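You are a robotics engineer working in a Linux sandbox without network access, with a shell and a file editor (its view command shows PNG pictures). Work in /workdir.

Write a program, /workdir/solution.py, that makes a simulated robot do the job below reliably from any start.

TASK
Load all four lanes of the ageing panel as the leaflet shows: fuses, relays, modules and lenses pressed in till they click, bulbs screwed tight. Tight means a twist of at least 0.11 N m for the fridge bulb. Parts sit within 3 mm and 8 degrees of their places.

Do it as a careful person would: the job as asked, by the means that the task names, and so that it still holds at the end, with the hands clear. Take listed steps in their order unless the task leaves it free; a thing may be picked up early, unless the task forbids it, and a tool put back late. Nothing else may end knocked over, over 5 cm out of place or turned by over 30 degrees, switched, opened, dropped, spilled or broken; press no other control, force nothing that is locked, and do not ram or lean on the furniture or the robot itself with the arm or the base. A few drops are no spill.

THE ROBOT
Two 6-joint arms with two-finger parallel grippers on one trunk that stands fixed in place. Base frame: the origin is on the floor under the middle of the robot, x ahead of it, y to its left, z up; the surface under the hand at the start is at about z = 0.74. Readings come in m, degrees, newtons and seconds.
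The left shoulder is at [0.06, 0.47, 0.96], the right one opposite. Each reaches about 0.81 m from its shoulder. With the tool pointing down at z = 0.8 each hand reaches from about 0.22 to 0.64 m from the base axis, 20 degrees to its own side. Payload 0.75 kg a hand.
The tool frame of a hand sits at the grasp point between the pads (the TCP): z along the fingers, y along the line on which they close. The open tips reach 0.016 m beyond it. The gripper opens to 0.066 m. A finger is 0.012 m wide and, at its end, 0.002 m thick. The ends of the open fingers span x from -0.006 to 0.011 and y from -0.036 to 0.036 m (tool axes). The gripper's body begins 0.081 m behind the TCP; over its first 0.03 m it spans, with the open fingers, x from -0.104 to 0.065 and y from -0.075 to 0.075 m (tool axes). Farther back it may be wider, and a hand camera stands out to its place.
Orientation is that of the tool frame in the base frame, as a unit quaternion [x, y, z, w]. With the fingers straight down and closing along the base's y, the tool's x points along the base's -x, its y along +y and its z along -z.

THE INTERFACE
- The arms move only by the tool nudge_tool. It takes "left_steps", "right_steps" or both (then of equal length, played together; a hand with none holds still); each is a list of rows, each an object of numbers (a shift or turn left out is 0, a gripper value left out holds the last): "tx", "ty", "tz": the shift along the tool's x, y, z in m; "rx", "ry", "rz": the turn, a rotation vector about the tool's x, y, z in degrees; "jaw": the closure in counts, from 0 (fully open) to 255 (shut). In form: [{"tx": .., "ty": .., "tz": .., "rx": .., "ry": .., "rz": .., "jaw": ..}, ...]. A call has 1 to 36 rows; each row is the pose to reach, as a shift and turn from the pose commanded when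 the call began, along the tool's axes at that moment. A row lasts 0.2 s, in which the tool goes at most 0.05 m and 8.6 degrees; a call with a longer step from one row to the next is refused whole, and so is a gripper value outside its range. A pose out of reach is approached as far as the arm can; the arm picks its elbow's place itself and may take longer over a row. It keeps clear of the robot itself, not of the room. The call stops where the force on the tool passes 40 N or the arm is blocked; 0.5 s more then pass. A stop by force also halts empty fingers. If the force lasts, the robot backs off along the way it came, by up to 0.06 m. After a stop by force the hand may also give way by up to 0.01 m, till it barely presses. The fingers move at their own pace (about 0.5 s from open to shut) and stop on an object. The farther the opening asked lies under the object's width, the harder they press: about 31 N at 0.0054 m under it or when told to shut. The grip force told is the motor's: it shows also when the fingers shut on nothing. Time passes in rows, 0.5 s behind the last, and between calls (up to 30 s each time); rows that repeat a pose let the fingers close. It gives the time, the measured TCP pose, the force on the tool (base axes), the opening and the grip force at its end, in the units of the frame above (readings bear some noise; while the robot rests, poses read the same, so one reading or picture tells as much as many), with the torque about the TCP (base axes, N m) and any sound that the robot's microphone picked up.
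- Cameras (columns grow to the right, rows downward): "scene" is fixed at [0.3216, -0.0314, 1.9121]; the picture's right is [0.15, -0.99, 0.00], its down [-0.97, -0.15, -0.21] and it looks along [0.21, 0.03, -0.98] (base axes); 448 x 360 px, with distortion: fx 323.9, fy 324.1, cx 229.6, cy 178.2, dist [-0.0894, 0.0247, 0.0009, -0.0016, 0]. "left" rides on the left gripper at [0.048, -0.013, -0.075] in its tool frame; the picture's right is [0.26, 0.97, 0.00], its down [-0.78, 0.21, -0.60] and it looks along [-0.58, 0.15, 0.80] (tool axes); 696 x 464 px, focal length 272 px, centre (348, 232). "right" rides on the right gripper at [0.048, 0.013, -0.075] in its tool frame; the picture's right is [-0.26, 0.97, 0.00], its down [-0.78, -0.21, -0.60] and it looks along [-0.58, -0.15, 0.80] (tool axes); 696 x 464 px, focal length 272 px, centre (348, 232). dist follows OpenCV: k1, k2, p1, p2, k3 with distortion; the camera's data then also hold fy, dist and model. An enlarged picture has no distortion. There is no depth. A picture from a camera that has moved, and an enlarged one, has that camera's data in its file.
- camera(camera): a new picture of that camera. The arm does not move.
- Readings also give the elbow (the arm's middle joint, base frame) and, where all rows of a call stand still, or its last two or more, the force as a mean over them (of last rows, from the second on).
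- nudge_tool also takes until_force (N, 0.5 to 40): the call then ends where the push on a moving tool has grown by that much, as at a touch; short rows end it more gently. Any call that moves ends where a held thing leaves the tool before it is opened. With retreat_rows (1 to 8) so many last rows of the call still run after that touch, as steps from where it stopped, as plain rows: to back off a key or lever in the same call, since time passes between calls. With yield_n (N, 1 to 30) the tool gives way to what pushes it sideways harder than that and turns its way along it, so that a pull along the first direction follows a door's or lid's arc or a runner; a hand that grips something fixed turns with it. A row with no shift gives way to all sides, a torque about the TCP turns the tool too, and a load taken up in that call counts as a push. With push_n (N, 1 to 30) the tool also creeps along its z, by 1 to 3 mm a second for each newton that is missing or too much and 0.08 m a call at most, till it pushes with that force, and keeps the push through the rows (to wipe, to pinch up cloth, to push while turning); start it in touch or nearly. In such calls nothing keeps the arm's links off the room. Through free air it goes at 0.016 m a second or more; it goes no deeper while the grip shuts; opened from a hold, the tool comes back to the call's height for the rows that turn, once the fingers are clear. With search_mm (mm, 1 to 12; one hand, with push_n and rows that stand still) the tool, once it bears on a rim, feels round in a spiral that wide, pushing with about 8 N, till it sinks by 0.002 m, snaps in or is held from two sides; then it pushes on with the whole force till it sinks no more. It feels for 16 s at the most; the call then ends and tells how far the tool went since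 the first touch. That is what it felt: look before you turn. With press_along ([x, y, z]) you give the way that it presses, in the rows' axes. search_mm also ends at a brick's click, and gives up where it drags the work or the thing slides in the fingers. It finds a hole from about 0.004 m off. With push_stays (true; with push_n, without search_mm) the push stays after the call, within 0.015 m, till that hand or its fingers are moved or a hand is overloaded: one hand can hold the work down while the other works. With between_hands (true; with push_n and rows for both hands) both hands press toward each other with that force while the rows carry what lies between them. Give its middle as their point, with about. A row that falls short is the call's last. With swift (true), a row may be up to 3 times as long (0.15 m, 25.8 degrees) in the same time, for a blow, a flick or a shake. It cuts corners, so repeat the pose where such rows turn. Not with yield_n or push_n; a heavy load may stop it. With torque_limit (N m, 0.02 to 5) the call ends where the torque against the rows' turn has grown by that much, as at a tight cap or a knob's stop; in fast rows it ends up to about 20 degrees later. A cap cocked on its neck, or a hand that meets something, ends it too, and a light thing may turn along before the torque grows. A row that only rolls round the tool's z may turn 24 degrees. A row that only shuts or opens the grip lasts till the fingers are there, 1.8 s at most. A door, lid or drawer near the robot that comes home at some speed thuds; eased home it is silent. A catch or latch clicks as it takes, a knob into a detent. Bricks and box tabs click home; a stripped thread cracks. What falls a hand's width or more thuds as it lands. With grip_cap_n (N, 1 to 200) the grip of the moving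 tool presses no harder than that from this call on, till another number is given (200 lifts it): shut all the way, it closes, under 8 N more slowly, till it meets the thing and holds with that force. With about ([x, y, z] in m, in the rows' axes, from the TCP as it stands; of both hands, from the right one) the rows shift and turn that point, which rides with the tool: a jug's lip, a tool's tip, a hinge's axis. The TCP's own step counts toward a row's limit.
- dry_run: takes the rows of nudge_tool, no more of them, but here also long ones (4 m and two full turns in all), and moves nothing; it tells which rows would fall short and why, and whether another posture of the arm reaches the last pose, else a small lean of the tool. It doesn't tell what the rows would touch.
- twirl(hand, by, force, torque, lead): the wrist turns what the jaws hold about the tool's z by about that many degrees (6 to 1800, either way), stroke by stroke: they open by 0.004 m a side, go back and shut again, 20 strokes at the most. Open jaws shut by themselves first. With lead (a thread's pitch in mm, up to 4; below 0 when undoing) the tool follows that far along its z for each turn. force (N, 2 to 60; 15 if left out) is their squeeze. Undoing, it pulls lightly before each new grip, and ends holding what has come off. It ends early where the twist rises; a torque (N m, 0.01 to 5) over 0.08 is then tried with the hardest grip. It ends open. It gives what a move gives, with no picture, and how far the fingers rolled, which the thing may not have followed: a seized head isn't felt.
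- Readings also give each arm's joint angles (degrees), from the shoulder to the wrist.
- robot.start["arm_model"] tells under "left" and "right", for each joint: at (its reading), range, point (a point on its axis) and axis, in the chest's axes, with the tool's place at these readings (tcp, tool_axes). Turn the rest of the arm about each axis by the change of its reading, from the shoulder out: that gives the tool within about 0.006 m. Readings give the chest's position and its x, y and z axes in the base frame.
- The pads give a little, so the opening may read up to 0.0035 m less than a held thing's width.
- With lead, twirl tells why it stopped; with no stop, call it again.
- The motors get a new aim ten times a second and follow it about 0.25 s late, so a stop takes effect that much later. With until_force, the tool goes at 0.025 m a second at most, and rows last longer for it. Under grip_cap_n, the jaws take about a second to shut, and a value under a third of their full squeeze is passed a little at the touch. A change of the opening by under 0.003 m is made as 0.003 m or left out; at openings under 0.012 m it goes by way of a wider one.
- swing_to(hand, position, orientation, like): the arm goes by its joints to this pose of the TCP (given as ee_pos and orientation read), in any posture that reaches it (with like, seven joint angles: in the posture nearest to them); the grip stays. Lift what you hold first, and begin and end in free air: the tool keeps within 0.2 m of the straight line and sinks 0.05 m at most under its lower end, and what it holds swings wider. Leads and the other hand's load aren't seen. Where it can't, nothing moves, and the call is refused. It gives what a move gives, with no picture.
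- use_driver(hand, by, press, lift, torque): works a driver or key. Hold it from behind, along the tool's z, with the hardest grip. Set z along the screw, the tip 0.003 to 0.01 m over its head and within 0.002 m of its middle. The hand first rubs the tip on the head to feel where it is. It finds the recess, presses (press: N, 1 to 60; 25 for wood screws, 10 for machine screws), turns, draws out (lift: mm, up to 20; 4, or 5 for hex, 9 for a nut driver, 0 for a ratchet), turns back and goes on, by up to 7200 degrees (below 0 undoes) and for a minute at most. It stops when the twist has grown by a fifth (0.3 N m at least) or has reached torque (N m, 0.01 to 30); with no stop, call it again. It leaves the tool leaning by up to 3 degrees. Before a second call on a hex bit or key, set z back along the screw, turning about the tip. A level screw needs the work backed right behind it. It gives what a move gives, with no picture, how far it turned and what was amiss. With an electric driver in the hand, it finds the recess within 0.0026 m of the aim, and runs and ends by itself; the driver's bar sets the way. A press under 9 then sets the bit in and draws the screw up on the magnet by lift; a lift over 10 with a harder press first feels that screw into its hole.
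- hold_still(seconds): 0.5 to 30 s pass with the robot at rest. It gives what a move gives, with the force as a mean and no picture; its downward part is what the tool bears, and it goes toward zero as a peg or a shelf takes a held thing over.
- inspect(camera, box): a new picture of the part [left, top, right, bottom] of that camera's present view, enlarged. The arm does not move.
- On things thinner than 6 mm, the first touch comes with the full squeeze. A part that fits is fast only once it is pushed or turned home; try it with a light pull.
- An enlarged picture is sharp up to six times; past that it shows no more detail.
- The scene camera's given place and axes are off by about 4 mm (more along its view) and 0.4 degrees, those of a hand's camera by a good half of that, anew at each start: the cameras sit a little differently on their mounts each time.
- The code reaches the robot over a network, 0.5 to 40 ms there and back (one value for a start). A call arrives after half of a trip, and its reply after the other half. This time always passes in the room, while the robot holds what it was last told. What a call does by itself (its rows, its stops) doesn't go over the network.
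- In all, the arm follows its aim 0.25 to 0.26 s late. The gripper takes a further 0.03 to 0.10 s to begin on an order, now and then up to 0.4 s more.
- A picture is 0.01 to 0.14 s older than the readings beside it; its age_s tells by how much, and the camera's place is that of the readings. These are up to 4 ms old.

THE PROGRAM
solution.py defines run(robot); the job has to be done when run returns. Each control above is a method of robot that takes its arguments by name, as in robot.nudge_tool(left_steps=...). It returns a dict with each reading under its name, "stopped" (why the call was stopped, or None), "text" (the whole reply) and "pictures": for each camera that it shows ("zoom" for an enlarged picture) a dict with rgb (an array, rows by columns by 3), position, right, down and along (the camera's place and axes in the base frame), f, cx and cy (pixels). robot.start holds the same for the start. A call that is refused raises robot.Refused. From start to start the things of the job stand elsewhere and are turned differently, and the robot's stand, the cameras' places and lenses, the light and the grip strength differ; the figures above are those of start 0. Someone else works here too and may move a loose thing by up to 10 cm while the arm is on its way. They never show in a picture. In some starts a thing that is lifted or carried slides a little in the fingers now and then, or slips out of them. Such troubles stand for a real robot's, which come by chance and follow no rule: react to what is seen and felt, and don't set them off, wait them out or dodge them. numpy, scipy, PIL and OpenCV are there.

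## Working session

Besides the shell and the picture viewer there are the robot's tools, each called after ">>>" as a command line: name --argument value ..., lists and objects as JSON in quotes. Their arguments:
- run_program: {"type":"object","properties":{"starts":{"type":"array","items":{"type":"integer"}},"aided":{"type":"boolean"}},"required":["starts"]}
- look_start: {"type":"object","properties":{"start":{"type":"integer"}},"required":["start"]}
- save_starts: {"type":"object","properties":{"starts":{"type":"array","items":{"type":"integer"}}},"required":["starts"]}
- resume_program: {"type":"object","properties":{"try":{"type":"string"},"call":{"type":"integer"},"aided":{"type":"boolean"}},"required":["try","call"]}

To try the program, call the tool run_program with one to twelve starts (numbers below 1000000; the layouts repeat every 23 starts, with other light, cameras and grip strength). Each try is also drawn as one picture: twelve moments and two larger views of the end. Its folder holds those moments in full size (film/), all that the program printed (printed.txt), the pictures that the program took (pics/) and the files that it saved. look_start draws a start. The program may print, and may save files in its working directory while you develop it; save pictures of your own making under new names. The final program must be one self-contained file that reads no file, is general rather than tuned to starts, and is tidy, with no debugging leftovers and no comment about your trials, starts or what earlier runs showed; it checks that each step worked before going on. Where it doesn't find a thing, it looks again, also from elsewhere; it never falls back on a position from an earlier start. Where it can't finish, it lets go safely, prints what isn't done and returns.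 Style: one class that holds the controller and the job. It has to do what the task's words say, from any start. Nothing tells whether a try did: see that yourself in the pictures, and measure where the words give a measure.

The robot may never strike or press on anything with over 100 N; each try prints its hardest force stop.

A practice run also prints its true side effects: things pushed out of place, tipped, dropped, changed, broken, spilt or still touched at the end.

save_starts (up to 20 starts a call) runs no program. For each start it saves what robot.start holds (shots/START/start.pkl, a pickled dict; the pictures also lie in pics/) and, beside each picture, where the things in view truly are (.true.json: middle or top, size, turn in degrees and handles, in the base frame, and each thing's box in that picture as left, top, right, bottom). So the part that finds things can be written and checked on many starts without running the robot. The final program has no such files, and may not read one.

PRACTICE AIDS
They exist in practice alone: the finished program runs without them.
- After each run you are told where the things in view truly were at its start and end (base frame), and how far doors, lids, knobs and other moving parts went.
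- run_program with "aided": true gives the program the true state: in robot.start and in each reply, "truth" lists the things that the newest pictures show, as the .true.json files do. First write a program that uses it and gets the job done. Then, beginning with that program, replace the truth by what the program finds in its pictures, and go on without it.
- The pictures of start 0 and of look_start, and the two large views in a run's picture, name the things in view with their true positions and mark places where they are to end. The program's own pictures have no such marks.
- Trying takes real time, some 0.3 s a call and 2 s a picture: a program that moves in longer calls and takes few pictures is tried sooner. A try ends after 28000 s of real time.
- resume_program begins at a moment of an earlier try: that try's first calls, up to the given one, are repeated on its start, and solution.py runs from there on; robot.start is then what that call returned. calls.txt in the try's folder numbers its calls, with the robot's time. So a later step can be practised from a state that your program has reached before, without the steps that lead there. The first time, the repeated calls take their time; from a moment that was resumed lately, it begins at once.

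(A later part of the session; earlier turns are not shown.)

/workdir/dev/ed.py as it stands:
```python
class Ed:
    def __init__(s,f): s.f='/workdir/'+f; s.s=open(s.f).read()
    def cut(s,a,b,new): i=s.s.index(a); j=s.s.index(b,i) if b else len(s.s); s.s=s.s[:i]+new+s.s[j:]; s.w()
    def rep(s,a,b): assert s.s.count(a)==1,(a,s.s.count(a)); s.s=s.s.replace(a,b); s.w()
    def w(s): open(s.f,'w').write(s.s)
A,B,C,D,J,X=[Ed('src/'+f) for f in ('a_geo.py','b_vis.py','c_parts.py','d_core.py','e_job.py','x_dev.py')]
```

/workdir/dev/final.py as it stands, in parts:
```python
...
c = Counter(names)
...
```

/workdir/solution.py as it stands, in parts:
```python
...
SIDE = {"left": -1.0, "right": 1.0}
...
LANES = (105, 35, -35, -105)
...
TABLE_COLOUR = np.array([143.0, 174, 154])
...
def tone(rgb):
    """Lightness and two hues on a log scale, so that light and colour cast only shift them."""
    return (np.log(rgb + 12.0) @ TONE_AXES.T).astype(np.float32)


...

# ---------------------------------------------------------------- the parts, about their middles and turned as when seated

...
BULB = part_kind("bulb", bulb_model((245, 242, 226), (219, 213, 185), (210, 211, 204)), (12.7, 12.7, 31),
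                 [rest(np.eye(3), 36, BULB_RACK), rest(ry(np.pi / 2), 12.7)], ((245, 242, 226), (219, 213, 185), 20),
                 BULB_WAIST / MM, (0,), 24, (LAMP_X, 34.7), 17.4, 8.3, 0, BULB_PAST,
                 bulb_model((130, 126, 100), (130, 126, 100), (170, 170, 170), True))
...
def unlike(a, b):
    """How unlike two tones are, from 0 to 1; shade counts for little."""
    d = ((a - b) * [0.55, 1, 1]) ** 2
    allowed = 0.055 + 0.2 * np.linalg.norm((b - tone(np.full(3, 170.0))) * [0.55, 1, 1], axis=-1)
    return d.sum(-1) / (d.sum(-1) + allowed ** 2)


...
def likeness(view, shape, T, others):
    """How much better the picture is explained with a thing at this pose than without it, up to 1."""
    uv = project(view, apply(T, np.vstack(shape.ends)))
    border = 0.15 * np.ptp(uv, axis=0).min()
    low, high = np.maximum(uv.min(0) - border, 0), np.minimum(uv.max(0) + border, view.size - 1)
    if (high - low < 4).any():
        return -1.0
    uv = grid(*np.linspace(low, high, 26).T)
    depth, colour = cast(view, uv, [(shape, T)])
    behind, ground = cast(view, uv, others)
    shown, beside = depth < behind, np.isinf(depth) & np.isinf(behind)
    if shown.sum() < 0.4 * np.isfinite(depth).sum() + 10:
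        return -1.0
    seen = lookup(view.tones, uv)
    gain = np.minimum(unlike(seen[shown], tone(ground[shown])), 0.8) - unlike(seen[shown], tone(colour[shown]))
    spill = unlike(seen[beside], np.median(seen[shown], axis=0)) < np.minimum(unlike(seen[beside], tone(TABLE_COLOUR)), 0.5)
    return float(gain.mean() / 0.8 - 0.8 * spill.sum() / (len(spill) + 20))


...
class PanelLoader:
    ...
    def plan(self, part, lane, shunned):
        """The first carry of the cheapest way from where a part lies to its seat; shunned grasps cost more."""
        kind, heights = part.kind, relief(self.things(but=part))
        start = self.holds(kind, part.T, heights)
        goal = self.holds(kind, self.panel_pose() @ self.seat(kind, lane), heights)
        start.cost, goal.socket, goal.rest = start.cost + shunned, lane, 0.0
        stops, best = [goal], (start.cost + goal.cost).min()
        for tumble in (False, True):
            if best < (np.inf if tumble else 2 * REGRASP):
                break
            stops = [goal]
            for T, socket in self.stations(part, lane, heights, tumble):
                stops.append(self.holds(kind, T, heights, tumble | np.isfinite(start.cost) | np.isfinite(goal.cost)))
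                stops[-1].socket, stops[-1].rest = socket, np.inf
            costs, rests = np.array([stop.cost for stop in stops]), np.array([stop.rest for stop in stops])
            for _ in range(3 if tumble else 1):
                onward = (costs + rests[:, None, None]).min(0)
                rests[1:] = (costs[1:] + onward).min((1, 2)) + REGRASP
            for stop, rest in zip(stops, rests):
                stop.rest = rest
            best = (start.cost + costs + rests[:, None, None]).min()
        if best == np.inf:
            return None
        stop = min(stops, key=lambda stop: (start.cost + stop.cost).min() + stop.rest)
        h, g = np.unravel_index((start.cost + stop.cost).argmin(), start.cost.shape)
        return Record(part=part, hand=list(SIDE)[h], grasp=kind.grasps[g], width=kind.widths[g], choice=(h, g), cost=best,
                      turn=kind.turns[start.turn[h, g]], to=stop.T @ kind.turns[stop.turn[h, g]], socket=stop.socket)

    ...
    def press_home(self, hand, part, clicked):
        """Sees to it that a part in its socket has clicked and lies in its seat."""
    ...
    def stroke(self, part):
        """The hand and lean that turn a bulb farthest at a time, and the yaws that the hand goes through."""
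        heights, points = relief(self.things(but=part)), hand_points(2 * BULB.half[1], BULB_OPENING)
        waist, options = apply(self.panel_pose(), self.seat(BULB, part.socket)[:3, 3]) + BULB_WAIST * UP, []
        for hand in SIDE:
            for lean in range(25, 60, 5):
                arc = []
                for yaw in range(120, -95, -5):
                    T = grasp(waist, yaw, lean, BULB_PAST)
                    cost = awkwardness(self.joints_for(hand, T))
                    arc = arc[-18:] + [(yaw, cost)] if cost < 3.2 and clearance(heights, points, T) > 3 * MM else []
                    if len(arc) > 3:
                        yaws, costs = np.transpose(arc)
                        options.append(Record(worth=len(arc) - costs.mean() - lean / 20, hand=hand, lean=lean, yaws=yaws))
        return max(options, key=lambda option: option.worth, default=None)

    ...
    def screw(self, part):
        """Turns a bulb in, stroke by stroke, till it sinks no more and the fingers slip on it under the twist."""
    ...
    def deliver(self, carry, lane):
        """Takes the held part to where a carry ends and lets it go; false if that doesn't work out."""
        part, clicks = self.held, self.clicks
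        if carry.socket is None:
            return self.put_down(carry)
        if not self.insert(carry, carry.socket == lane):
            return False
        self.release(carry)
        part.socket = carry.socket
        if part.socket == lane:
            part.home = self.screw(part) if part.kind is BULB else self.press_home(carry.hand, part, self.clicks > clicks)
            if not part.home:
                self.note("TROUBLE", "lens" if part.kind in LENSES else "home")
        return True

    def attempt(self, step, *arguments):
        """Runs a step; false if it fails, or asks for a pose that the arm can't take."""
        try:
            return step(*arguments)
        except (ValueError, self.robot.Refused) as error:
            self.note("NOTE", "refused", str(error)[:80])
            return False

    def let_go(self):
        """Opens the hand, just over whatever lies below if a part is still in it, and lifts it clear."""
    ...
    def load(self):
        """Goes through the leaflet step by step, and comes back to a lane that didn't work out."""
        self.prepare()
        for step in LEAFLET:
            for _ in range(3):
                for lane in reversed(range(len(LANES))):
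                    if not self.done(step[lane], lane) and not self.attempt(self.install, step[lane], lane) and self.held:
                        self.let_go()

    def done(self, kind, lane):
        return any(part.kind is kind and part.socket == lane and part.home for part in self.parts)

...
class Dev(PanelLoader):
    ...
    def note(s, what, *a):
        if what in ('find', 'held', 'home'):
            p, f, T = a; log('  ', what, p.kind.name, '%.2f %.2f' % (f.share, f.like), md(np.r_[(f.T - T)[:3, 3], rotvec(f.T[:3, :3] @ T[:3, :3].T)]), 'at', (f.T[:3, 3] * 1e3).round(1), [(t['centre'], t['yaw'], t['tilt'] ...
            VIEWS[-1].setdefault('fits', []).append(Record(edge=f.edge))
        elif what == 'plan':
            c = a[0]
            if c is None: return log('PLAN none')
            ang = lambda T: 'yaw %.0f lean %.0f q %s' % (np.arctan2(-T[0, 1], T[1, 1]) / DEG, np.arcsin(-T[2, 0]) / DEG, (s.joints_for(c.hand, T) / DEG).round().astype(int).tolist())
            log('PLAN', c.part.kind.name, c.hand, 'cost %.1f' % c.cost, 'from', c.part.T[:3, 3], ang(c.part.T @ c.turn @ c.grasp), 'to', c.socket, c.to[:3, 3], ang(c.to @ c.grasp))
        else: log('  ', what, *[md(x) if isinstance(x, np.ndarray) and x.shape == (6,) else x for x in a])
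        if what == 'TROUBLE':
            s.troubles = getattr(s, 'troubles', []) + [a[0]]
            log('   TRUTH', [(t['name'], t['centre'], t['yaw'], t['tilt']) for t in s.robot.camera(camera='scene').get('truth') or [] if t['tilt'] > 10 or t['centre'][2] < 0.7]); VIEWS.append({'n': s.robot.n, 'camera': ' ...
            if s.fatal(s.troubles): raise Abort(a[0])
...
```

```bash
cd /workdir && cat > /tmp/e2.py <<'EOF'
from ed import *
C.rep("# ---------------------------------------------------------------- the parts, about their middles and turned as when seated","# ---------------------------------------------------------------- the parts, about their middles, turned as when seated")
C.rep('''    spill = unlike(seen[beside], np.median(seen[shown], axis=0)) < np.minimum(unlike(seen[beside], tone(TABLE_COLOUR)), 0.5)
''','''    around = seen[beside]
    spill = unlike(around, np.median(seen[shown], axis=0)) < np.minimum(unlike(around, tone(TABLE_COLOUR)), 0.5)
''')
J.rep('''        return Record(part=part, hand=list(SIDE)[h], grasp=kind.grasps[g], width=kind.widths[g], choice=(h, g), cost=best,
''','''        return Record(part=part, hand=list(SIDE)[h], grasp=kind.grasps[g], width=kind.widths[g], choice=(h, g),
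''')
X.rep("c.hand, 'cost %.1f' % c.cost, 'from'","c.hand, 'from'")
J.rep('''                        options.append(Record(worth=len(arc) - costs.mean() - lean / 20, hand=hand, lean=lean, yaws=yaws))
''','''                        worth = len(arc) - costs.mean() - lean / 20
                        options.append(Record(worth=worth, hand=hand, lean=lean, yaws=yaws))
''')
J.rep('''            part.home = self.screw(part) if part.kind is BULB else self.press_home(carry.hand, part, self.clicks > clicks)
''','''            clicked = self.clicks > clicks
            part.home = self.screw(part) if part.kind is BULB else self.press_home(carry.hand, part, clicked)
''')
J.rep('''                for lane in reversed(range(len(LANES))):
                    if not self.done(step[lane], lane) and not self.attempt(self.install, step[lane], lane) and self.held:
                        self.let_go()
''','''                for lane, kind in reversed(list(enumerate(step))):
                    if not self.done(kind, lane) and not self.attempt(self.install, kind, lane) and self.held:
                        self.let_go()
''')
EOF
PYTHONPATH=dev:$PYTHONPATH python3 /tmp/e2.py && python3 dev/final.py && python3 -c "
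import importlib.util,sys
s=importlib.util.spec_from_file_location('s','solution.py');m=importlib.util.module_from_spec(s);s.loader.exec_module(m);print('ok')" && rm -rf dev/src_045 && cp -r src dev/src_045 && cp solution.py dev/final_045.py; grep -n "cost" solution.py | head -30
```

```text
1715 lines
ok
1248:        """For each hand and grasp: what it costs to hold a part at this pose, and the part's best turn for it."""
1249:        costs = np.full((len(SIDE), len(kind.grasps), len(kind.turns)), np.inf)
1253:            for h, g in np.argwhere(fitting & np.broadcast_to(wanted, costs.shape[:2])):
1255:                cost = awkwardness(self.joints_for(hand, at))
1256:                if cost < np.inf:
1257:                    cost = max(cost, awkwardness(self.joints_for(hand, shifted(at, 0.03 * UP))))
1258:                if cost < np.inf:
1261:                    cost += ((lean - 15) / 28) ** 2 + (roll / 12) ** 2 + width / 0.03 + max(0, 1 - room / (3 * MM))
1262:                    costs[h, g, k] = cost if room > 0 else np.inf
1263:        return Record(T=T, cost=costs.min(2), turn=costs.argmin(2), socket=None)
1282:        """The first carry of the cheapest way from where a part lies to its seat; shunned grasps cost more."""
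1286:        start.cost, goal.socket, goal.rest = start.cost + shunned, lane, 0.0
1287:        stops, best = [goal], (start.cost + goal.cost).min()
1293:                stops.append(self.holds(kind, T, heights, tumble | np.isfinite(start.cost) | np.isfinite(goal.cost)))
1295:            costs, rests = np.array([stop.cost for stop in stops]), np.array([stop.rest for stop in stops])
1297:                onward = (costs + rests[:, None, None]).min(0)
1298:                rests[1:] = (costs[1:] + onward).min((1, 2)) + REGRASP
1301:            best = (start.cost + costs + rests[:, None, None]).min()
1304:        stop = min(stops, key=lambda stop: (start.cost + stop.cost).min() + stop.rest)
1305:        h, g = np.unravel_index((start.cost + stop.cost).argmin(), start.cost.shape)
1543:                    cost = awkwardness(self.joints_for(hand, T))
1544:                    arc = arc[-18:] + [(yaw, cost)] if cost < 3.2 and clearance(heights, points, T) > 3 * MM else []
1546:                        yaws, costs = np.transpose(arc)
1547:                        worth = len(arc) - costs.mean() - lean / 20
```

>>> run_program --starts '[501,502,503,504,505,506,507,508,509,510,511,513]'

```text
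start 501: the program ran to its end; ended at 1958 s after 1250 calls; force stops 0; side effects: none; picture: runs/045_start501/film.png
truly, at the start (base frame, m): banded fuse middle [0.599, 0.32, 0.753], turned 2.0 degrees; banded fuse middle [0.601, 0.262, 0.753], turned 2.0 degrees; banded fuse middle [0.603, 0.206, 0.753], turned 2.0 degrees; banded fuse middle [0.605, 0.146, 0.753], turned 2.0 degrees; blue relay middle [0.368, 0.303, 0.758], turned -88.0 degrees; black relay middle [0.368, 0.149, 0.758], turned -126.0 degrees; black relay middle [0.375, 0.06, 0.758], turned -113.0 degrees; blue relay middle [0.371, 0.209, 0.758], turned -97.0 degrees; chip module middle [0.528, -0.324, 0.746], turned -89.0 degrees; chip module middle [0.41, -0.299, 0.746], turned -110.0 degrees; chip module middle [0.404, -0.415, 0.746], turned -70.0 degrees; chip module middle [0.394, -0.516, 0.746], turned -129.0 degrees; clear lens middle [0.515, -0.382, 0.751], turned -81.0 degrees; orange lens middle [0.696, -0.374, 0.751], turned -69.0 degrees; clear lens middle [0.599, -0.409, 0.751], turned -90.0 degrees; orange lens middle [0.558, -0.519, 0.751], turned -118.0 degrees
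truly, at the end (base frame, m): banded fuse middle [0.521, 0.006, 0.775], turned -90.0 degrees; banded fuse middle [0.521, -0.065, 0.775], turned -90.0 degrees; banded fuse middle [0.521, -0.135, 0.775], turned -90.0 degrees; banded fuse middle [0.521, -0.206, 0.775], turned -90.0 degrees; blue relay middle [0.563, 0.006, 0.783], turned -89.0 degrees; black relay middle [0.562, -0.065, 0.783], turned 89.0 degrees; black relay middle [0.562, -0.134, 0.783], turned 89.0 degrees; blue relay middle [0.563, -0.205, 0.782], turned -89.0 degrees; chip module middle [0.469, 0.005, 0.771], turned 90.0 degrees; chip module middle [0.469, -0.135, 0.771], turned -90.0 degrees; clear lens middle [0.469, 0.005, 0.776], turned -90.0 degrees; orange lens middle [0.469, -0.065, 0.776], turned -91.0 degrees; clear lens middle [0.469, -0.135, 0.776], turned -91.0 degrees; orange lens middle [0.469, -0.205, 0.776], turned 90.0 degrees; fridge bulb middle [0.611, 0.005, 0.799], turned -135.0 degrees; fridge bulb middle [0.611, -0.065, 0.799], turned -164.0 degrees
All four lanes are loaded.

start 502: the program ran to its end; ended at 2005 s after 1216 calls; force stops 0; side effects: none; picture: runs/045_start502/film.png
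truly, at the start (base frame, m): banded fuse middle [0.552, 0.303, 0.753], turned -1.0 degrees; banded fuse middle [0.551, 0.245, 0.753], turned -1.0 degrees; banded fuse middle [0.551, 0.189, 0.753], turned -1.0 degrees; banded fuse middle [0.55, 0.129, 0.753], turned -1.0 degrees; blue relay middle [0.425, 0.251, 0.758], turned -84.0 degrees; black relay middle [0.38, 0.149, 0.758], turned -91.0 degrees; black relay middle [0.617, 0.109, 0.758], turned -91.0 degrees; blue relay middle [0.427, 0.189, 0.758], turned -97.0 degrees; chip module middle [0.386, -0.259, 0.746], turned -74.0 degrees; chip module middle [0.497, -0.387, 0.746], turned -79.0 degrees; chip module middle [0.501, -0.332, 0.746], turned -77.0 degrees; chip module middle [0.415, -0.547, 0.746], turned -103.0 degrees; clear lens middle [0.586, -0.331, 0.751], turned -54.0 degrees; orange lens middle [0.542, -0.468, 0.751], turned -127.0 degrees; clear lens middle [0.703, -0.322, 0.751], turned -113.0 degrees; orange lens middle [0.734, -0.436, 0.751], turned -116.0 degrees
truly, at the end (base frame, m): banded fuse middle [0.521, 0.006, 0.775], turned -90.0 degrees; banded fuse middle [0.521, -0.065, 0.775], turned -90.0 degrees; banded fuse middle [0.521, -0.135, 0.775], turned -90.0 degrees; banded fuse middle [0.521, -0.206, 0.775], turned -90.0 degrees; blue relay middle [0.563, 0.006, 0.783], turned -89.0 degrees; black relay middle [0.563, -0.065, 0.782], turned -89.0 degrees; black relay middle [0.564, -0.135, 0.783], turned -91.0 degrees; blue relay middle [0.563, -0.205, 0.782], turned -89.0 degrees; chip module middle [0.469, 0.005, 0.771], turned -90.0 degrees; chip module middle [0.469, -0.135, 0.771], turned -90.0 degrees; clear lens middle [0.469, 0.005, 0.776], turned -91.0 degrees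; orange lens middle [0.469, -0.065, 0.776], turned 90.0 degrees; clear lens middle [0.469, -0.135, 0.776], turned 90.0 degrees; orange lens middle [0.469, -0.205, 0.776], turned 90.0 degrees; fridge bulb middle [0.611, 0.005, 0.799], turned -104.0 degrees; fridge bulb middle [0.611, -0.065, 0.799], turned 165.0 degrees
All four lanes are loaded.

start 503: the program ran to its end; ended at 2191 s after 1381 calls; force stops 0; side effects: none; picture: runs/045_start503/film.png
truly, at the start (base frame, m): banded fuse middle [0.572, 0.292, 0.753], turned -6.0 degrees; banded fuse middle [0.566, 0.234, 0.753], turned -6.0 degrees; banded fuse middle [0.561, 0.178, 0.753], turned -6.0 degrees; banded fuse middle [0.555, 0.119, 0.753], turned -6.0 degrees; blue relay middle [0.431, 0.307, 0.758], turned -119.0 degrees; black relay middle [0.394, 0.075, 0.758], turned -94.0 degrees; black relay middle [0.35, 0.052, 0.758], turned -64.0 degrees; blue relay middle [0.502, 0.278, 0.758], turned -101.0 degrees; chip module middle [0.511, -0.339, 0.746], turned -106.0 degrees; chip module middle [0.389, -0.279, 0.746], turned -98.0 degrees; chip module middle [0.394, -0.426, 0.746], turned -57.0 degrees; chip module middle [0.525, -0.565, 0.746], turned -126.0 degrees; clear lens middle [0.6, -0.298, 0.751], turned -95.0 degrees; orange lens middle [0.578, -0.45, 0.751], turned -93.0 degrees; clear lens middle [0.703, -0.394, 0.751], turned -108.0 degrees; orange lens middle [0.617, -0.518, 0.751], turned -67.0 degrees
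truly, at the end (base frame, m): banded fuse middle [0.521, 0.005, 0.775], turned -90.0 degrees; banded fuse middle [0.521, -0.066, 0.775], turned -90.0 degrees; banded fuse middle [0.521, -0.136, 0.775], turned -90.0 degrees; banded fuse middle [0.521, -0.205, 0.775], turned -90.0 degrees; blue relay middle [0.564, 0.005, 0.783], turned 91.0 degrees; black relay middle [0.562, -0.066, 0.783], turned -90.0 degrees; black relay middle [0.562, -0.136, 0.783], turned 89.0 degrees; blue relay middle [0.563, -0.205, 0.782], turned 91.0 degrees; chip module middle [0.469, 0.005, 0.771], turned -90.0 degrees; chip module middle [0.469, -0.135, 0.771], turned -90.0 degrees; clear lens middle [0.469, 0.005, 0.776], turned -90.0 degrees; orange lens middle [0.469, -0.065, 0.776], turned -91.0 degrees; clear lens middle [0.469, -0.135, 0.776], turned 90.0 degrees; orange lens middle [0.469, -0.205, 0.776], turned -90.0 degrees; fridge bulb middle [0.611, 0.005, 0.799], turned -60.0 degrees; fridge bulb middle [0.611, -0.065, 0.799], turned -174.0 degrees
All four lanes are loaded.

start 504: the program ran to its end; ended at 1877 s after 1116 calls; force stops 0; side effects: none; picture: runs/045_start504/film.png
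truly, at the start (base frame, m): banded fuse middle [0.558, 0.347, 0.753], turned -6.0 degrees; banded fuse middle [0.552, 0.289, 0.753], turned -6.0 degrees; banded fuse middle [0.547, 0.234, 0.753], turned -6.0 degrees; banded fuse middle [0.541, 0.174, 0.753], turned -6.0 degrees; blue relay middle [0.44, 0.186, 0.758], turned -117.0 degrees; black relay middle [0.432, 0.132, 0.758], turned -89.0 degrees; black relay middle [0.465, 0.087, 0.758], turned -91.0 degrees; blue relay middle [0.373, 0.246, 0.758], turned -95.0 degrees; chip module middle [0.384, -0.315, 0.746], turned -56.0 degrees; chip module middle [0.513, -0.358, 0.746], turned -57.0 degrees; chip module middle [0.401, -0.394, 0.746], turned -60.0 degrees; chip module middle [0.461, -0.547, 0.746], turned -97.0 degrees; clear lens middle [0.693, -0.327, 0.751], turned -91.0 degrees; orange lens middle [0.678, -0.394, 0.751], turned -71.0 degrees; clear lens middle [0.593, -0.398, 0.751], turned -100.0 degrees; orange lens middle [0.678, -0.471, 0.751], turned -95.0 degrees
truly, at the end (base frame, m): banded fuse middle [0.521, 0.005, 0.775], turned -90.0 degrees; banded fuse middle [0.521, -0.065, 0.775], turned -90.0 degrees; banded fuse middle [0.521, -0.135, 0.775], turned -90.0 degrees; banded fuse middle [0.521, -0.206, 0.775], turned -90.0 degrees; blue relay middle [0.563, -0.205, 0.782], turned 91.0 degrees; black relay middle [0.563, -0.066, 0.783], turned 89.0 degrees; black relay middle [0.563, -0.135, 0.782], turned -89.0 degrees; blue relay middle [0.563, 0.006, 0.783], turned -89.0 degrees; chip module middle [0.469, 0.005, 0.771], turned -90.0 degrees; chip module middle [0.469, -0.135, 0.771], turned -90.0 degrees; clear lens middle [0.469, 0.005, 0.776], turned -90.0 degrees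; orange lens middle [0.469, -0.065, 0.776], turned -91.0 degrees; clear lens middle [0.469, -0.135, 0.776], turned -90.0 degrees; orange lens middle [0.469, -0.205, 0.776], turned -91.0 degrees; fridge bulb middle [0.611, 0.005, 0.799], turned -154.0 degrees; fridge bulb middle [0.611, -0.065, 0.799], turned -150.0 degrees
All four lanes are loaded.

start 505: the program ran to its end; ended at 2071 s after 1274 calls; force stops 0; side effects: none; picture: runs/045_start505/film.png
truly, at the start (base frame, m): banded fuse middle [0.542, 0.319, 0.753], turned 7.0 degrees; banded fuse middle [0.549, 0.262, 0.753], turned 7.0 degrees; banded fuse middle [0.555, 0.206, 0.753], turned 7.0 degrees; banded fuse middle [0.562, 0.147, 0.753], turned 7.0 degrees; blue relay middle [0.418, 0.254, 0.758], turned -85.0 degrees; black relay middle [0.397, 0.124, 0.758], turned -86.0 degrees; black relay middle [0.448, 0.132, 0.758], turned -87.0 degrees; blue relay middle [0.459, 0.215, 0.758], turned -75.0 degrees; chip module middle [0.427, -0.309, 0.746], turned -83.0 degrees; chip module middle [0.426, -0.39, 0.746], turned -68.0 degrees; chip module middle [0.455, -0.463, 0.746], turned -77.0 degrees; chip module middle [0.37, -0.48, 0.746], turned -94.0 degrees; clear lens middle [0.688, -0.308, 0.751], turned -119.0 degrees; orange lens middle [0.684, -0.462, 0.751], turned -106.0 degrees; clear lens middle [0.715, -0.386, 0.751], turned -80.0 degrees; orange lens middle [0.472, -0.552, 0.751], turned -109.0 degrees
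truly, at the end (base frame, m): banded fuse middle [0.521, 0.005, 0.775], turned -90.0 degrees; banded fuse middle [0.521, -0.065, 0.775], turned -90.0 degrees; banded fuse middle [0.521, -0.136, 0.775], turned -90.0 degrees; banded fuse middle [0.521, -0.206, 0.775], turned -90.0 degrees; blue relay middle [0.563, 0.006, 0.783], turned -89.0 degrees; black relay middle [0.563, -0.135, 0.783], turned -89.0 degrees; black relay middle [0.562, -0.065, 0.783], turned -91.0 degrees; blue relay middle [0.563, -0.205, 0.783], turned -89.0 degrees; chip module middle [0.469, 0.005, 0.771], turned -90.0 degrees; chip module middle [0.469, -0.135, 0.771], turned -90.0 degrees; clear lens middle [0.469, 0.005, 0.776], turned -91.0 degrees; orange lens middle [0.469, -0.065, 0.776], turned 89.0 degrees; clear lens middle [0.469, -0.135, 0.776], turned -91.0 degrees; orange lens middle [0.469, -0.205, 0.776], turned 90.0 degrees; fridge bulb middle [0.611, 0.005, 0.799], turned -154.0 degrees; fridge bulb middle [0.611, -0.065, 0.799], turned -168.0 degrees
All four lanes are loaded.

start 506: the program ran to its end; ended at 3603 s after 1608 calls; force stops 3, the hardest at 40 N; side effects: none; picture: runs/045_start506/film.png
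truly, at the start (base frame, m): banded fuse middle [0.544, 0.303, 0.753], turned 12.0 degrees; banded fuse middle [0.556, 0.247, 0.753], turned 12.0 degrees; banded fuse middle [0.567, 0.192, 0.753], turned 12.0 degrees; banded fuse middle [0.579, 0.133, 0.753], turned 12.0 degrees; blue relay middle [0.349, 0.263, 0.758], turned -117.0 degrees; black relay middle [0.361, 0.069, 0.758], turned -86.0 degrees; black relay middle [0.352, 0.02, 0.758], turned -123.0 degrees; blue relay middle [0.471, 0.199, 0.758], turned -109.0 degrees; chip module middle [0.446, -0.334, 0.746], turned -121.0 degrees; chip module middle [0.511, -0.371, 0.746], turned -100.0 degrees; chip module middle [0.393, -0.405, 0.746], turned -88.0 degrees; chip module middle [0.421, -0.515, 0.746], turned -80.0 degrees; clear lens middle [0.584, -0.338, 0.751], turned -86.0 degrees; orange lens middle [0.683, -0.37, 0.751], turned -106.0 degrees; clear lens middle [0.587, -0.444, 0.751], turned -91.0 degrees; orange lens middle [0.662, -0.528, 0.751], turned -76.0 degrees
truly, at the end (base frame, m): banded fuse middle [0.521, 0.005, 0.775], turned -90.0 degrees; banded fuse middle [0.521, -0.066, 0.775], turned -90.0 degrees; banded fuse middle [0.521, -0.136, 0.775], turned -90.0 degrees; banded fuse middle [0.521, -0.206, 0.775], turned -90.0 degrees; blue relay middle [0.563, 0.005, 0.783], turned 91.0 degrees; black relay middle [0.563, -0.066, 0.783], turned -90.0 degrees; black relay middle [0.563, -0.135, 0.783], turned 90.0 degrees; blue relay middle [0.563, -0.205, 0.782], turned 92.0 degrees; chip module middle [0.469, 0.005, 0.771], turned 89.0 degrees; chip module middle [0.469, -0.135, 0.771], turned -90.0 degrees; clear lens middle [0.469, 0.005, 0.776], turned -89.0 degrees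; orange lens middle [0.469, -0.065, 0.776], turned 89.0 degrees; clear lens middle [0.469, -0.135, 0.776], turned -90.0 degrees; orange lens middle [0.469, -0.205, 0.776], turned -91.0 degrees; fridge bulb middle [0.611, 0.005, 0.808], turned 177.0 degrees; fridge bulb middle [0.716, -0.001, 0.753], turned 69.0 degrees
Not done: bulb in lane 1, bulb in lane 2

start 507: the program ran to its end; ended at 1913 s after 1172 calls; force stops 0; side effects: none; picture: runs/045_start507/film.png
truly, at the start (base frame, m): banded fuse middle [0.542, 0.314, 0.753], turned 12.0 degrees; banded fuse middle [0.554, 0.257, 0.753], turned 12.0 degrees; banded fuse middle [0.565, 0.202, 0.753], turned 12.0 degrees; banded fuse middle [0.578, 0.143, 0.753], turned 12.0 degrees; blue relay middle [0.44, 0.195, 0.758], turned -71.0 degrees; black relay middle [0.379, 0.057, 0.758], turned -88.0 degrees; black relay middle [0.423, 0.144, 0.758], turned -70.0 degrees; blue relay middle [0.384, 0.225, 0.758], turned -90.0 degrees; chip module middle [0.375, -0.322, 0.746], turned -53.0 degrees; chip module middle [0.394, -0.396, 0.746], turned -94.0 degrees; chip module middle [0.511, -0.327, 0.746], turned -92.0 degrees; chip module middle [0.407, -0.548, 0.746], turned -56.0 degrees; clear lens middle [0.594, -0.306, 0.751], turned -98.0 degrees; orange lens middle [0.716, -0.414, 0.751], turned -96.0 degrees; clear lens middle [0.594, -0.392, 0.751], turned -121.0 degrees; orange lens middle [0.629, -0.469, 0.751], turned -70.0 degrees
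truly, at the end (base frame, m): banded fuse middle [0.521, 0.006, 0.775], turned -90.0 degrees; banded fuse middle [0.521, -0.066, 0.775], turned -90.0 degrees; banded fuse middle [0.521, -0.135, 0.775], turned -90.0 degrees; banded fuse middle [0.521, -0.206, 0.775], turned -90.0 degrees; blue relay middle [0.563, -0.205, 0.782], turned -88.0 degrees; black relay middle [0.563, -0.134, 0.783], turned 91.0 degrees; black relay middle [0.563, -0.066, 0.783], turned -91.0 degrees; blue relay middle [0.563, 0.006, 0.783], turned -89.0 degrees; chip module middle [0.469, 0.005, 0.771], turned -90.0 degrees; chip module middle [0.469, -0.135, 0.771], turned -90.0 degrees; clear lens middle [0.469, 0.005, 0.776], turned -90.0 degrees; orange lens middle [0.469, -0.065, 0.776], turned -91.0 degrees; clear lens middle [0.469, -0.135, 0.776], turned 90.0 degrees; orange lens middle [0.469, -0.205, 0.776], turned -90.0 degrees; fridge bulb middle [0.611, 0.005, 0.799], turned -147.0 degrees; fridge bulb middle [0.611, -0.065, 0.799], turned 177.0 degrees
All four lanes are loaded.

start 508: the program ran to its end; ended at 2003 s after 1220 calls; force stops 1, the hardest at 40 N; side effects: none; picture: runs/045_start508/film.png
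truly, at the start (base frame, m): banded fuse middle [0.538, 0.327, 0.753], turned 3.0 degrees; banded fuse middle [0.542, 0.269, 0.753], turned 3.0 degrees; banded fuse middle [0.545, 0.213, 0.753], turned 3.0 degrees; banded fuse middle [0.549, 0.153, 0.753], turned 3.0 degrees; blue relay middle [0.393, 0.329, 0.758], turned -84.0 degrees; black relay middle [0.402, 0.157, 0.758], turned -88.0 degrees; black relay middle [0.447, 0.096, 0.758], turned -69.0 degrees; blue relay middle [0.473, 0.194, 0.758], turned -103.0 degrees; chip module middle [0.504, -0.331, 0.746], turned -111.0 degrees; chip module middle [0.435, -0.288, 0.746], turned -109.0 degrees; chip module middle [0.457, -0.389, 0.746], turned -103.0 degrees; chip module middle [0.499, -0.514, 0.746], turned -124.0 degrees; clear lens middle [0.631, -0.289, 0.751], turned -73.0 degrees; orange lens middle [0.703, -0.359, 0.751], turned -107.0 degrees; clear lens middle [0.572, -0.413, 0.751], turned -68.0 degrees; orange lens middle [0.723, -0.481, 0.751], turned -101.0 degrees
truly, at the end (base frame, m): banded fuse middle [0.521, 0.006, 0.775], turned -90.0 degrees; banded fuse middle [0.521, -0.066, 0.775], turned -90.0 degrees; banded fuse middle [0.521, -0.135, 0.775], turned -90.0 degrees; banded fuse middle [0.521, -0.205, 0.775], turned -90.0 degrees; blue relay middle [0.563, 0.005, 0.783], turned -89.0 degrees; black relay middle [0.563, -0.064, 0.783], turned -91.0 degrees; black relay middle [0.563, -0.135, 0.783], turned -92.0 degrees; blue relay middle [0.563, -0.204, 0.783], turned 91.0 degrees; chip module middle [0.469, 0.005, 0.771], turned -90.0 degrees; chip module middle [0.469, -0.135, 0.771], turned -90.0 degrees; clear lens middle [0.469, 0.005, 0.776], turned -91.0 degrees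; orange lens middle [0.469, -0.065, 0.776], turned -91.0 degrees; clear lens middle [0.469, -0.135, 0.776], turned -91.0 degrees; orange lens middle [0.469, -0.205, 0.776], turned 90.0 degrees; fridge bulb middle [0.611, 0.005, 0.799], turned -60.0 degrees; fridge bulb middle [0.611, -0.065, 0.799], turned -136.0 degrees
All four lanes are loaded.

start 509: the program ran to its end; ended at 1902 s after 1187 calls; force stops 0; side effects: none; picture: runs/045_start509/film.png
truly, at the start (base frame, m): banded fuse middle [0.543, 0.304, 0.753], turned 7.0 degrees; banded fuse middle [0.55, 0.247, 0.753], turned 7.0 degrees; banded fuse middle [0.557, 0.191, 0.753], turned 7.0 degrees; banded fuse middle [0.564, 0.131, 0.753], turned 7.0 degrees; blue relay middle [0.398, 0.282, 0.758], turned -78.0 degrees; black relay middle [0.372, 0.081, 0.758], turned -88.0 degrees; black relay middle [0.468, 0.095, 0.758], turned -92.0 degrees; blue relay middle [0.486, 0.158, 0.758], turned -60.0 degrees; chip module middle [0.506, -0.333, 0.746], turned -73.0 degrees; chip module middle [0.435, -0.415, 0.746], turned -92.0 degrees; chip module middle [0.512, -0.42, 0.746], turned -66.0 degrees; chip module middle [0.391, -0.471, 0.746], turned -60.0 degrees; clear lens middle [0.596, -0.341, 0.751], turned -86.0 degrees; orange lens middle [0.683, -0.355, 0.751], turned -71.0 degrees; clear lens middle [0.657, -0.43, 0.751], turned -79.0 degrees; orange lens middle [0.576, -0.488, 0.751], turned -61.0 degrees
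truly, at the end (base frame, m): banded fuse middle [0.521, 0.006, 0.775], turned -90.0 degrees; banded fuse middle [0.521, -0.066, 0.775], turned -90.0 degrees; banded fuse middle [0.521, -0.136, 0.775], turned -90.0 degrees; banded fuse middle [0.521, -0.206, 0.775], turned -90.0 degrees; blue relay middle [0.563, 0.006, 0.783], turned -89.0 degrees; black relay middle [0.563, -0.136, 0.783], turned -89.0 degrees; black relay middle [0.563, -0.067, 0.783], turned -90.0 degrees; blue relay middle [0.563, -0.205, 0.782], turned -88.0 degrees; chip module middle [0.469, 0.005, 0.771], turned -90.0 degrees; chip module middle [0.469, -0.135, 0.771], turned -90.0 degrees; clear lens middle [0.469, 0.005, 0.776], turned -91.0 degrees; orange lens middle [0.469, -0.065, 0.776], turned -91.0 degrees; clear lens middle [0.469, -0.135, 0.776], turned -90.0 degrees; orange lens middle [0.469, -0.205, 0.776], turned -90.0 degrees; fridge bulb middle [0.611, 0.005, 0.799], turned -155.0 degrees; fridge bulb middle [0.611, -0.065, 0.799], turned -168.0 degrees
All four lanes are loaded.

start 510: the program ran to its end; ended at 2063 s after 1240 calls; force stops 0; side effects: none; picture: runs/045_start510/film.png
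truly, at the start (base frame, m): banded fuse middle [0.567, 0.3, 0.753], turned -10.0 degrees; banded fuse middle [0.557, 0.243, 0.753], turned -10.0 degrees; banded fuse middle [0.548, 0.188, 0.753], turned -10.0 degrees; banded fuse middle [0.538, 0.129, 0.753], turned -10.0 degrees; blue relay middle [0.35, 0.166, 0.758], turned -101.0 degrees; black relay middle [0.416, 0.111, 0.758], turned -119.0 degrees; black relay middle [0.47, 0.097, 0.758], turned -75.0 degrees; blue relay middle [0.428, 0.226, 0.758], turned -121.0 degrees; chip module middle [0.442, -0.306, 0.746], turned -62.0 degrees; chip module middle [0.41, -0.417, 0.746], turned -59.0 degrees; chip module middle [0.521, -0.37, 0.746], turned -77.0 degrees; chip module middle [0.473, -0.553, 0.746], turned -119.0 degrees; clear lens middle [0.603, -0.3, 0.751], turned -74.0 degrees; orange lens middle [0.672, -0.466, 0.751], turned -104.0 degrees; clear lens middle [0.59, -0.382, 0.751], turned -89.0 degrees; orange lens middle [0.462, -0.484, 0.751], turned -79.0 degrees
truly, at the end (base frame, m): banded fuse middle [0.521, 0.005, 0.775], turned -90.0 degrees; banded fuse middle [0.521, -0.064, 0.775], turned -90.0 degrees; banded fuse middle [0.521, -0.135, 0.775], turned -90.0 degrees; banded fuse middle [0.521, -0.206, 0.775], turned -90.0 degrees; blue relay middle [0.563, -0.205, 0.783], turned 92.0 degrees; black relay middle [0.563, -0.065, 0.783], turned 91.0 degrees; black relay middle [0.562, -0.135, 0.783], turned -90.0 degrees; blue relay middle [0.563, 0.006, 0.783], turned 91.0 degrees; chip module middle [0.469, 0.005, 0.771], turned -90.0 degrees; chip module middle [0.469, -0.135, 0.771], turned -90.0 degrees; clear lens middle [0.469, 0.005, 0.776], turned -90.0 degrees; orange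 lens middle [0.469, -0.065, 0.776], turned 90.0 degrees; clear lens middle [0.469, -0.135, 0.776], turned -90.0 degrees; orange lens middle [0.469, -0.205, 0.776], turned -90.0 degrees; fridge bulb middle [0.611, 0.005, 0.799], turned -136.0 degrees; fridge bulb middle [0.611, -0.065, 0.799], turned -165.0 degrees
All four lanes are loaded.

start 511: the program ran to its end; ended at 1186 s after 750 calls; force stops 1, the hardest at 40 N; side effects: none; picture: runs/045_start511/film.png
truly, at the start (base frame, m): banded fuse middle [0.571, 0.308, 0.753], turned -3.0 degrees; banded fuse middle [0.568, 0.25, 0.753], turned -3.0 degrees; banded fuse middle [0.565, 0.195, 0.753], turned -3.0 degrees; banded fuse middle [0.562, 0.135, 0.753], turned -3.0 degrees; blue relay middle [0.447, 0.3, 0.758], turned -97.0 degrees; black relay middle [0.396, 0.142, 0.758], turned -109.0 degrees; black relay middle [0.441, 0.099, 0.758], turned -98.0 degrees; blue relay middle [0.369, 0.202, 0.758], turned -95.0 degrees; chip module middle [0.429, -0.309, 0.746], turned -55.0 degrees; chip module middle [0.375, -0.391, 0.746], turned -115.0 degrees; chip module middle [0.475, -0.455, 0.746], turned -54.0 degrees; chip module middle [0.47, -0.389, 0.746], turned -55.0 degrees; clear lens middle [0.658, -0.335, 0.751], turned -76.0 degrees; orange lens middle [0.692, -0.431, 0.751], turned -113.0 degrees; clear lens middle [0.557, -0.381, 0.751], turned -92.0 degrees; orange lens middle [0.527, -0.521, 0.751], turned -107.0 degrees
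truly, at the end (base frame, m): banded fuse middle [0.521, 0.006, 0.775], turned -90.0 degrees; banded fuse middle [0.521, -0.066, 0.775], turned -90.0 degrees; banded fuse middle [0.521, -0.205, 0.775], turned -90.0 degrees; blue relay middle [0.564, 0.006, 0.783], turned -89.0 degrees; black relay middle [0.563, -0.065, 0.782], turned 89.0 degrees; black relay middle [0.563, -0.135, 0.783], turned -88.0 degrees; blue relay middle [0.563, -0.205, 0.783], turned -89.0 degrees; chip module middle [0.469, 0.005, 0.771], turned -90.0 degrees; clear lens middle [0.469, 0.005, 0.776], turned -91.0 degrees; orange lens middle [0.469, -0.065, 0.776], turned 90.0 degrees; clear lens middle [0.469, -0.135, 0.776], turned 91.0 degrees; orange lens middle [0.469, -0.205, 0.776], turned -90.0 degrees; fridge bulb middle [0.659, 0.271, 0.776], turned -97.0 degrees; fridge bulb middle [0.651, 0.213, 0.776], turned -97.0 degrees; fridge bulb middle [0.614, -0.126, 0.798], turned -105.0 degrees; fridge bulb middle [0.611, -0.205, 0.799], turned -109.0 degrees
Not done: bulb in lane 1, bulb in lane 2, bulb in lane 3

start 513: the program ran to its end; ended at 18 s after 14 calls; force stops 0; side effects: none; picture: runs/045_start513/film.png
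truly, at the start (base frame, m): banded fuse middle [0.546, 0.323, 0.753], turned 8.0 degrees; banded fuse middle [0.554, 0.266, 0.753], turned 8.0 degrees; banded fuse middle [0.562, 0.21, 0.753], turned 8.0 degrees; banded fuse middle [0.571, 0.151, 0.753], turned 8.0 degrees; blue relay middle [0.369, 0.214, 0.758], turned -121.0 degrees; black relay middle [0.438, 0.122, 0.758], turned -108.0 degrees; black relay middle [0.489, 0.147, 0.758], turned -68.0 degrees; blue relay middle [0.431, 0.214, 0.758], turned -117.0 degrees; chip module middle [0.375, -0.268, 0.746], turned -77.0 degrees; chip module middle [0.511, -0.381, 0.746], turned -53.0 degrees; chip module middle [0.413, -0.451, 0.746], turned -91.0 degrees; chip module middle [0.45, -0.501, 0.746], turned -79.0 degrees; clear lens middle [0.685, -0.328, 0.751], turned -89.0 degrees; orange lens middle [0.713, -0.418, 0.751], turned -110.0 degrees; clear lens middle [0.563, -0.31, 0.751], turned -79.0 degrees; orange lens middle [0.626, -0.538, 0.751], turned -89.0 degrees
truly, at the end (base frame, m): banded fuse middle [0.546, 0.323, 0.753], turned 8.0 degrees; banded fuse middle [0.554, 0.266, 0.753], turned 8.0 degrees; banded fuse middle [0.562, 0.21, 0.753], turned 8.0 degrees; banded fuse middle [0.571, 0.151, 0.753], turned 8.0 degrees; blue relay middle [0.369, 0.214, 0.758], turned -121.0 degrees; black relay middle [0.438, 0.122, 0.758], turned -108.0 degrees; black relay middle [0.489, 0.147, 0.758], turned -68.0 degrees; blue relay middle [0.431, 0.214, 0.758], turned -117.0 degrees; chip module middle [0.375, -0.268, 0.746], turned -77.0 degrees; chip module middle [0.511, -0.381, 0.746], turned -53.0 degrees; chip module middle [0.413, -0.451, 0.746], turned -91.0 degrees; chip module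 middle [0.45, -0.501, 0.746], turned -79.0 degrees; clear lens middle [0.685, -0.328, 0.751], turned -89.0 degrees; orange lens middle [0.713, -0.418, 0.751], turned -110.0 degrees; clear lens middle [0.563, -0.31, 0.751], turned -79.0 degrees; orange lens middle [0.626, -0.538, 0.751], turned -89.0 degrees
Stopped early: it found no way there; nothing moved
Not done: fuse in lane 1, fuse in lane 2, fuse in lane 3, fuse in lane 4, blue relay in lane 1, black relay in lane 2, black relay in lane 3, blue relay in lane 4, module in lane 1, module in lane 2, module in lane 3, module in lane 4, clear lens in lane 1, orange lens in lane 2, clear lens in lane 3, orange lens in lane 4, bulb in lane 1, bulb in lane 2, bulb in lane 3, bulb in lane 4
```

```bash
cd /workdir; ls runs/045_start513; cat runs/045_start513/calls.txt | cut -c1-300; echo; head -c 1500 runs/045_start511/calls.txt; echo; tail -n 60 runs/045_start511/calls.txt | cut -c1-260
```

```text
calls.txt
film
film.png
pics
printed.txt
solution.py
1 1.7 s swing_to
2 5.0 s swing_to
3 5.0 s inspect
4 5.0 s inspect
5 7.5 s swing_to
6 7.5 s camera
7 10.0 s swing_to
8 10.0 s camera
9 13.0 s swing_to
10 13.0 s camera
11 15.8 s swing_to
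12 15.8 s camera
13 18.2 s swing_to

1 1.8 s swing_to
2 5.2 s swing_to
3 5.2 s inspect
4 5.2 s inspect
5 7.5 s swing_to
6 7.6 s camera
7 10.0 s swing_to
8 10.0 s camera
9 13.1 s swing_to
10 13.1 s camera
11 15.8 s swing_to
12 15.8 s camera
13 18.2 s swing_to
14 21.4 s swing_to
15 21.4 s camera
16 23.9 s swing_to
17 23.9 s camera
18 26.9 s swing_to
19 26.9 s camera
20 28.6 s swing_to
21 28.6 s camera
22 31.6 s swing_to
23 31.6 s camera
24 34.7 s swing_to
25 34.7 s camera
26 38.2 s swing_to
27 39.7 s nudge_tool
28 41.2 s nudge_tool
29 41.3 s inspect
30 41.3 s inspect
31 41.3 s inspect
32 41.3 s inspect
33 41.4 s inspect
34 41.4 s inspect
35 41.4 s inspect
36 41.4 s inspect
37 41.5 s inspect
38 41.5 s inspect
39 41.5 s inspect
40 41.5 s inspect
41 41.5 s inspect
42 41.6 s inspect
43 41.6 s inspect
44 41.6 s inspect
45 41.7 s inspect
46 41.7 s inspect
47 79.0 s nudge_tool
48 79.0 s camera
49 80.9 s nudge_tool
50 81.8 s nudge_tool
51 82.7 s nudge_tool
52 82.8 s camera
53 84.0 s nudge_tool
54 89.4 s nudge_tool
55 89.4 s camera
56 91.3 s nudge_tool
57 91.3 s camera
58 92.6 s nudge_tool
59 93.5 s nudge_tool
60 94.5 s nudge_tool
61 95.4 s nudge_tool
62 96.9 s nudge_tool
63 96.9 s camera
64 98.2 s nudge_tool
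65 99.1 s nudge_tool
66 100.7 s nudge_tool
67 108.0 s nudge_tool
68 115.8 s nudge_tool
69 119.5 s nudge_tool
70 119.5 s camera
71 121.5 s nudge_tool
72 122.5 s nudge_tool
73 123.4 s nudge_tool
74 124.3 s nudge_tool
75 125.2 s nudge_tool
76 125.3 s camera
77 126.5 s nudge_tool
78 131.3 s nudge_tool
79 131.3 s camera
80
691 1094.5 s nudge_tool
692 1094.5 s camera
693 1096.0 s nudge_tool
694 1098.3 s nudge_tool
695 1099.2 s nudge_tool
696 1100.1 s nudge_tool
697 1101.1 s nudge_tool
698 1102.0 s nudge_tool
699 1103.6 s nudge_tool
700 1103.6 s camera
701 1105.9 s nudge_tool
702 1109.0 s nudge_tool
703 1109.0 s camera
704 1111.9 s nudge_tool
705 1111.9 s camera
706 1113.8 s nudge_tool
707 1114.8 s nudge_tool
708 1116.3 s nudge_tool
709 1118.7 s nudge_tool
710 1118.7 s camera
711 1120.0 s nudge_tool
712 1121.3 s nudge_tool
713 1123.1 s nudge_tool
714 1130.5 s nudge_tool
715 1138.0 s nudge_tool
716 1138.0 s camera
717 1140.7 s nudge_tool
718 1141.6 s nudge_tool
719 1143.2 s nudge_tool
720 1143.3 s camera
721 1145.5 s nudge_tool
722 1146.3 s swing_to
723 1147.8 s nudge_tool
724 1147.8 s camera
725 1154.5 s nudge_tool
726 1154.5 s camera
727 1156.3 s nudge_tool
728 1157.2 s nudge_tool
729 1158.2 s nudge_tool
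730 1159.1 s nudge_tool
731 1160.0 s nudge_tool
732 1160.9 s nudge_tool
733 1162.4 s nudge_tool
734 1164.4 s nudge_tool
735 1164.4 s camera
736 1166.2 s nudge_tool
737 1167.3 s nudge_tool
738 1168.4 s nudge_tool
739 1169.2 s nudge_tool
740 1169.9 s nudge_tool
741 1170.7 s swing_to
742 1173.4 s nudge_tool
743 1175.0 s nudge_tool
744 1176.6 s nudge_tool
745 1178.1 s nudge_tool
746 1179.7 s nudge_tool
747 1181.3 s nudge_tool
748 1182.9 s nudge_tool
749 1184.4 s nudge_tool
750 1186.0 s nudge_tool
```

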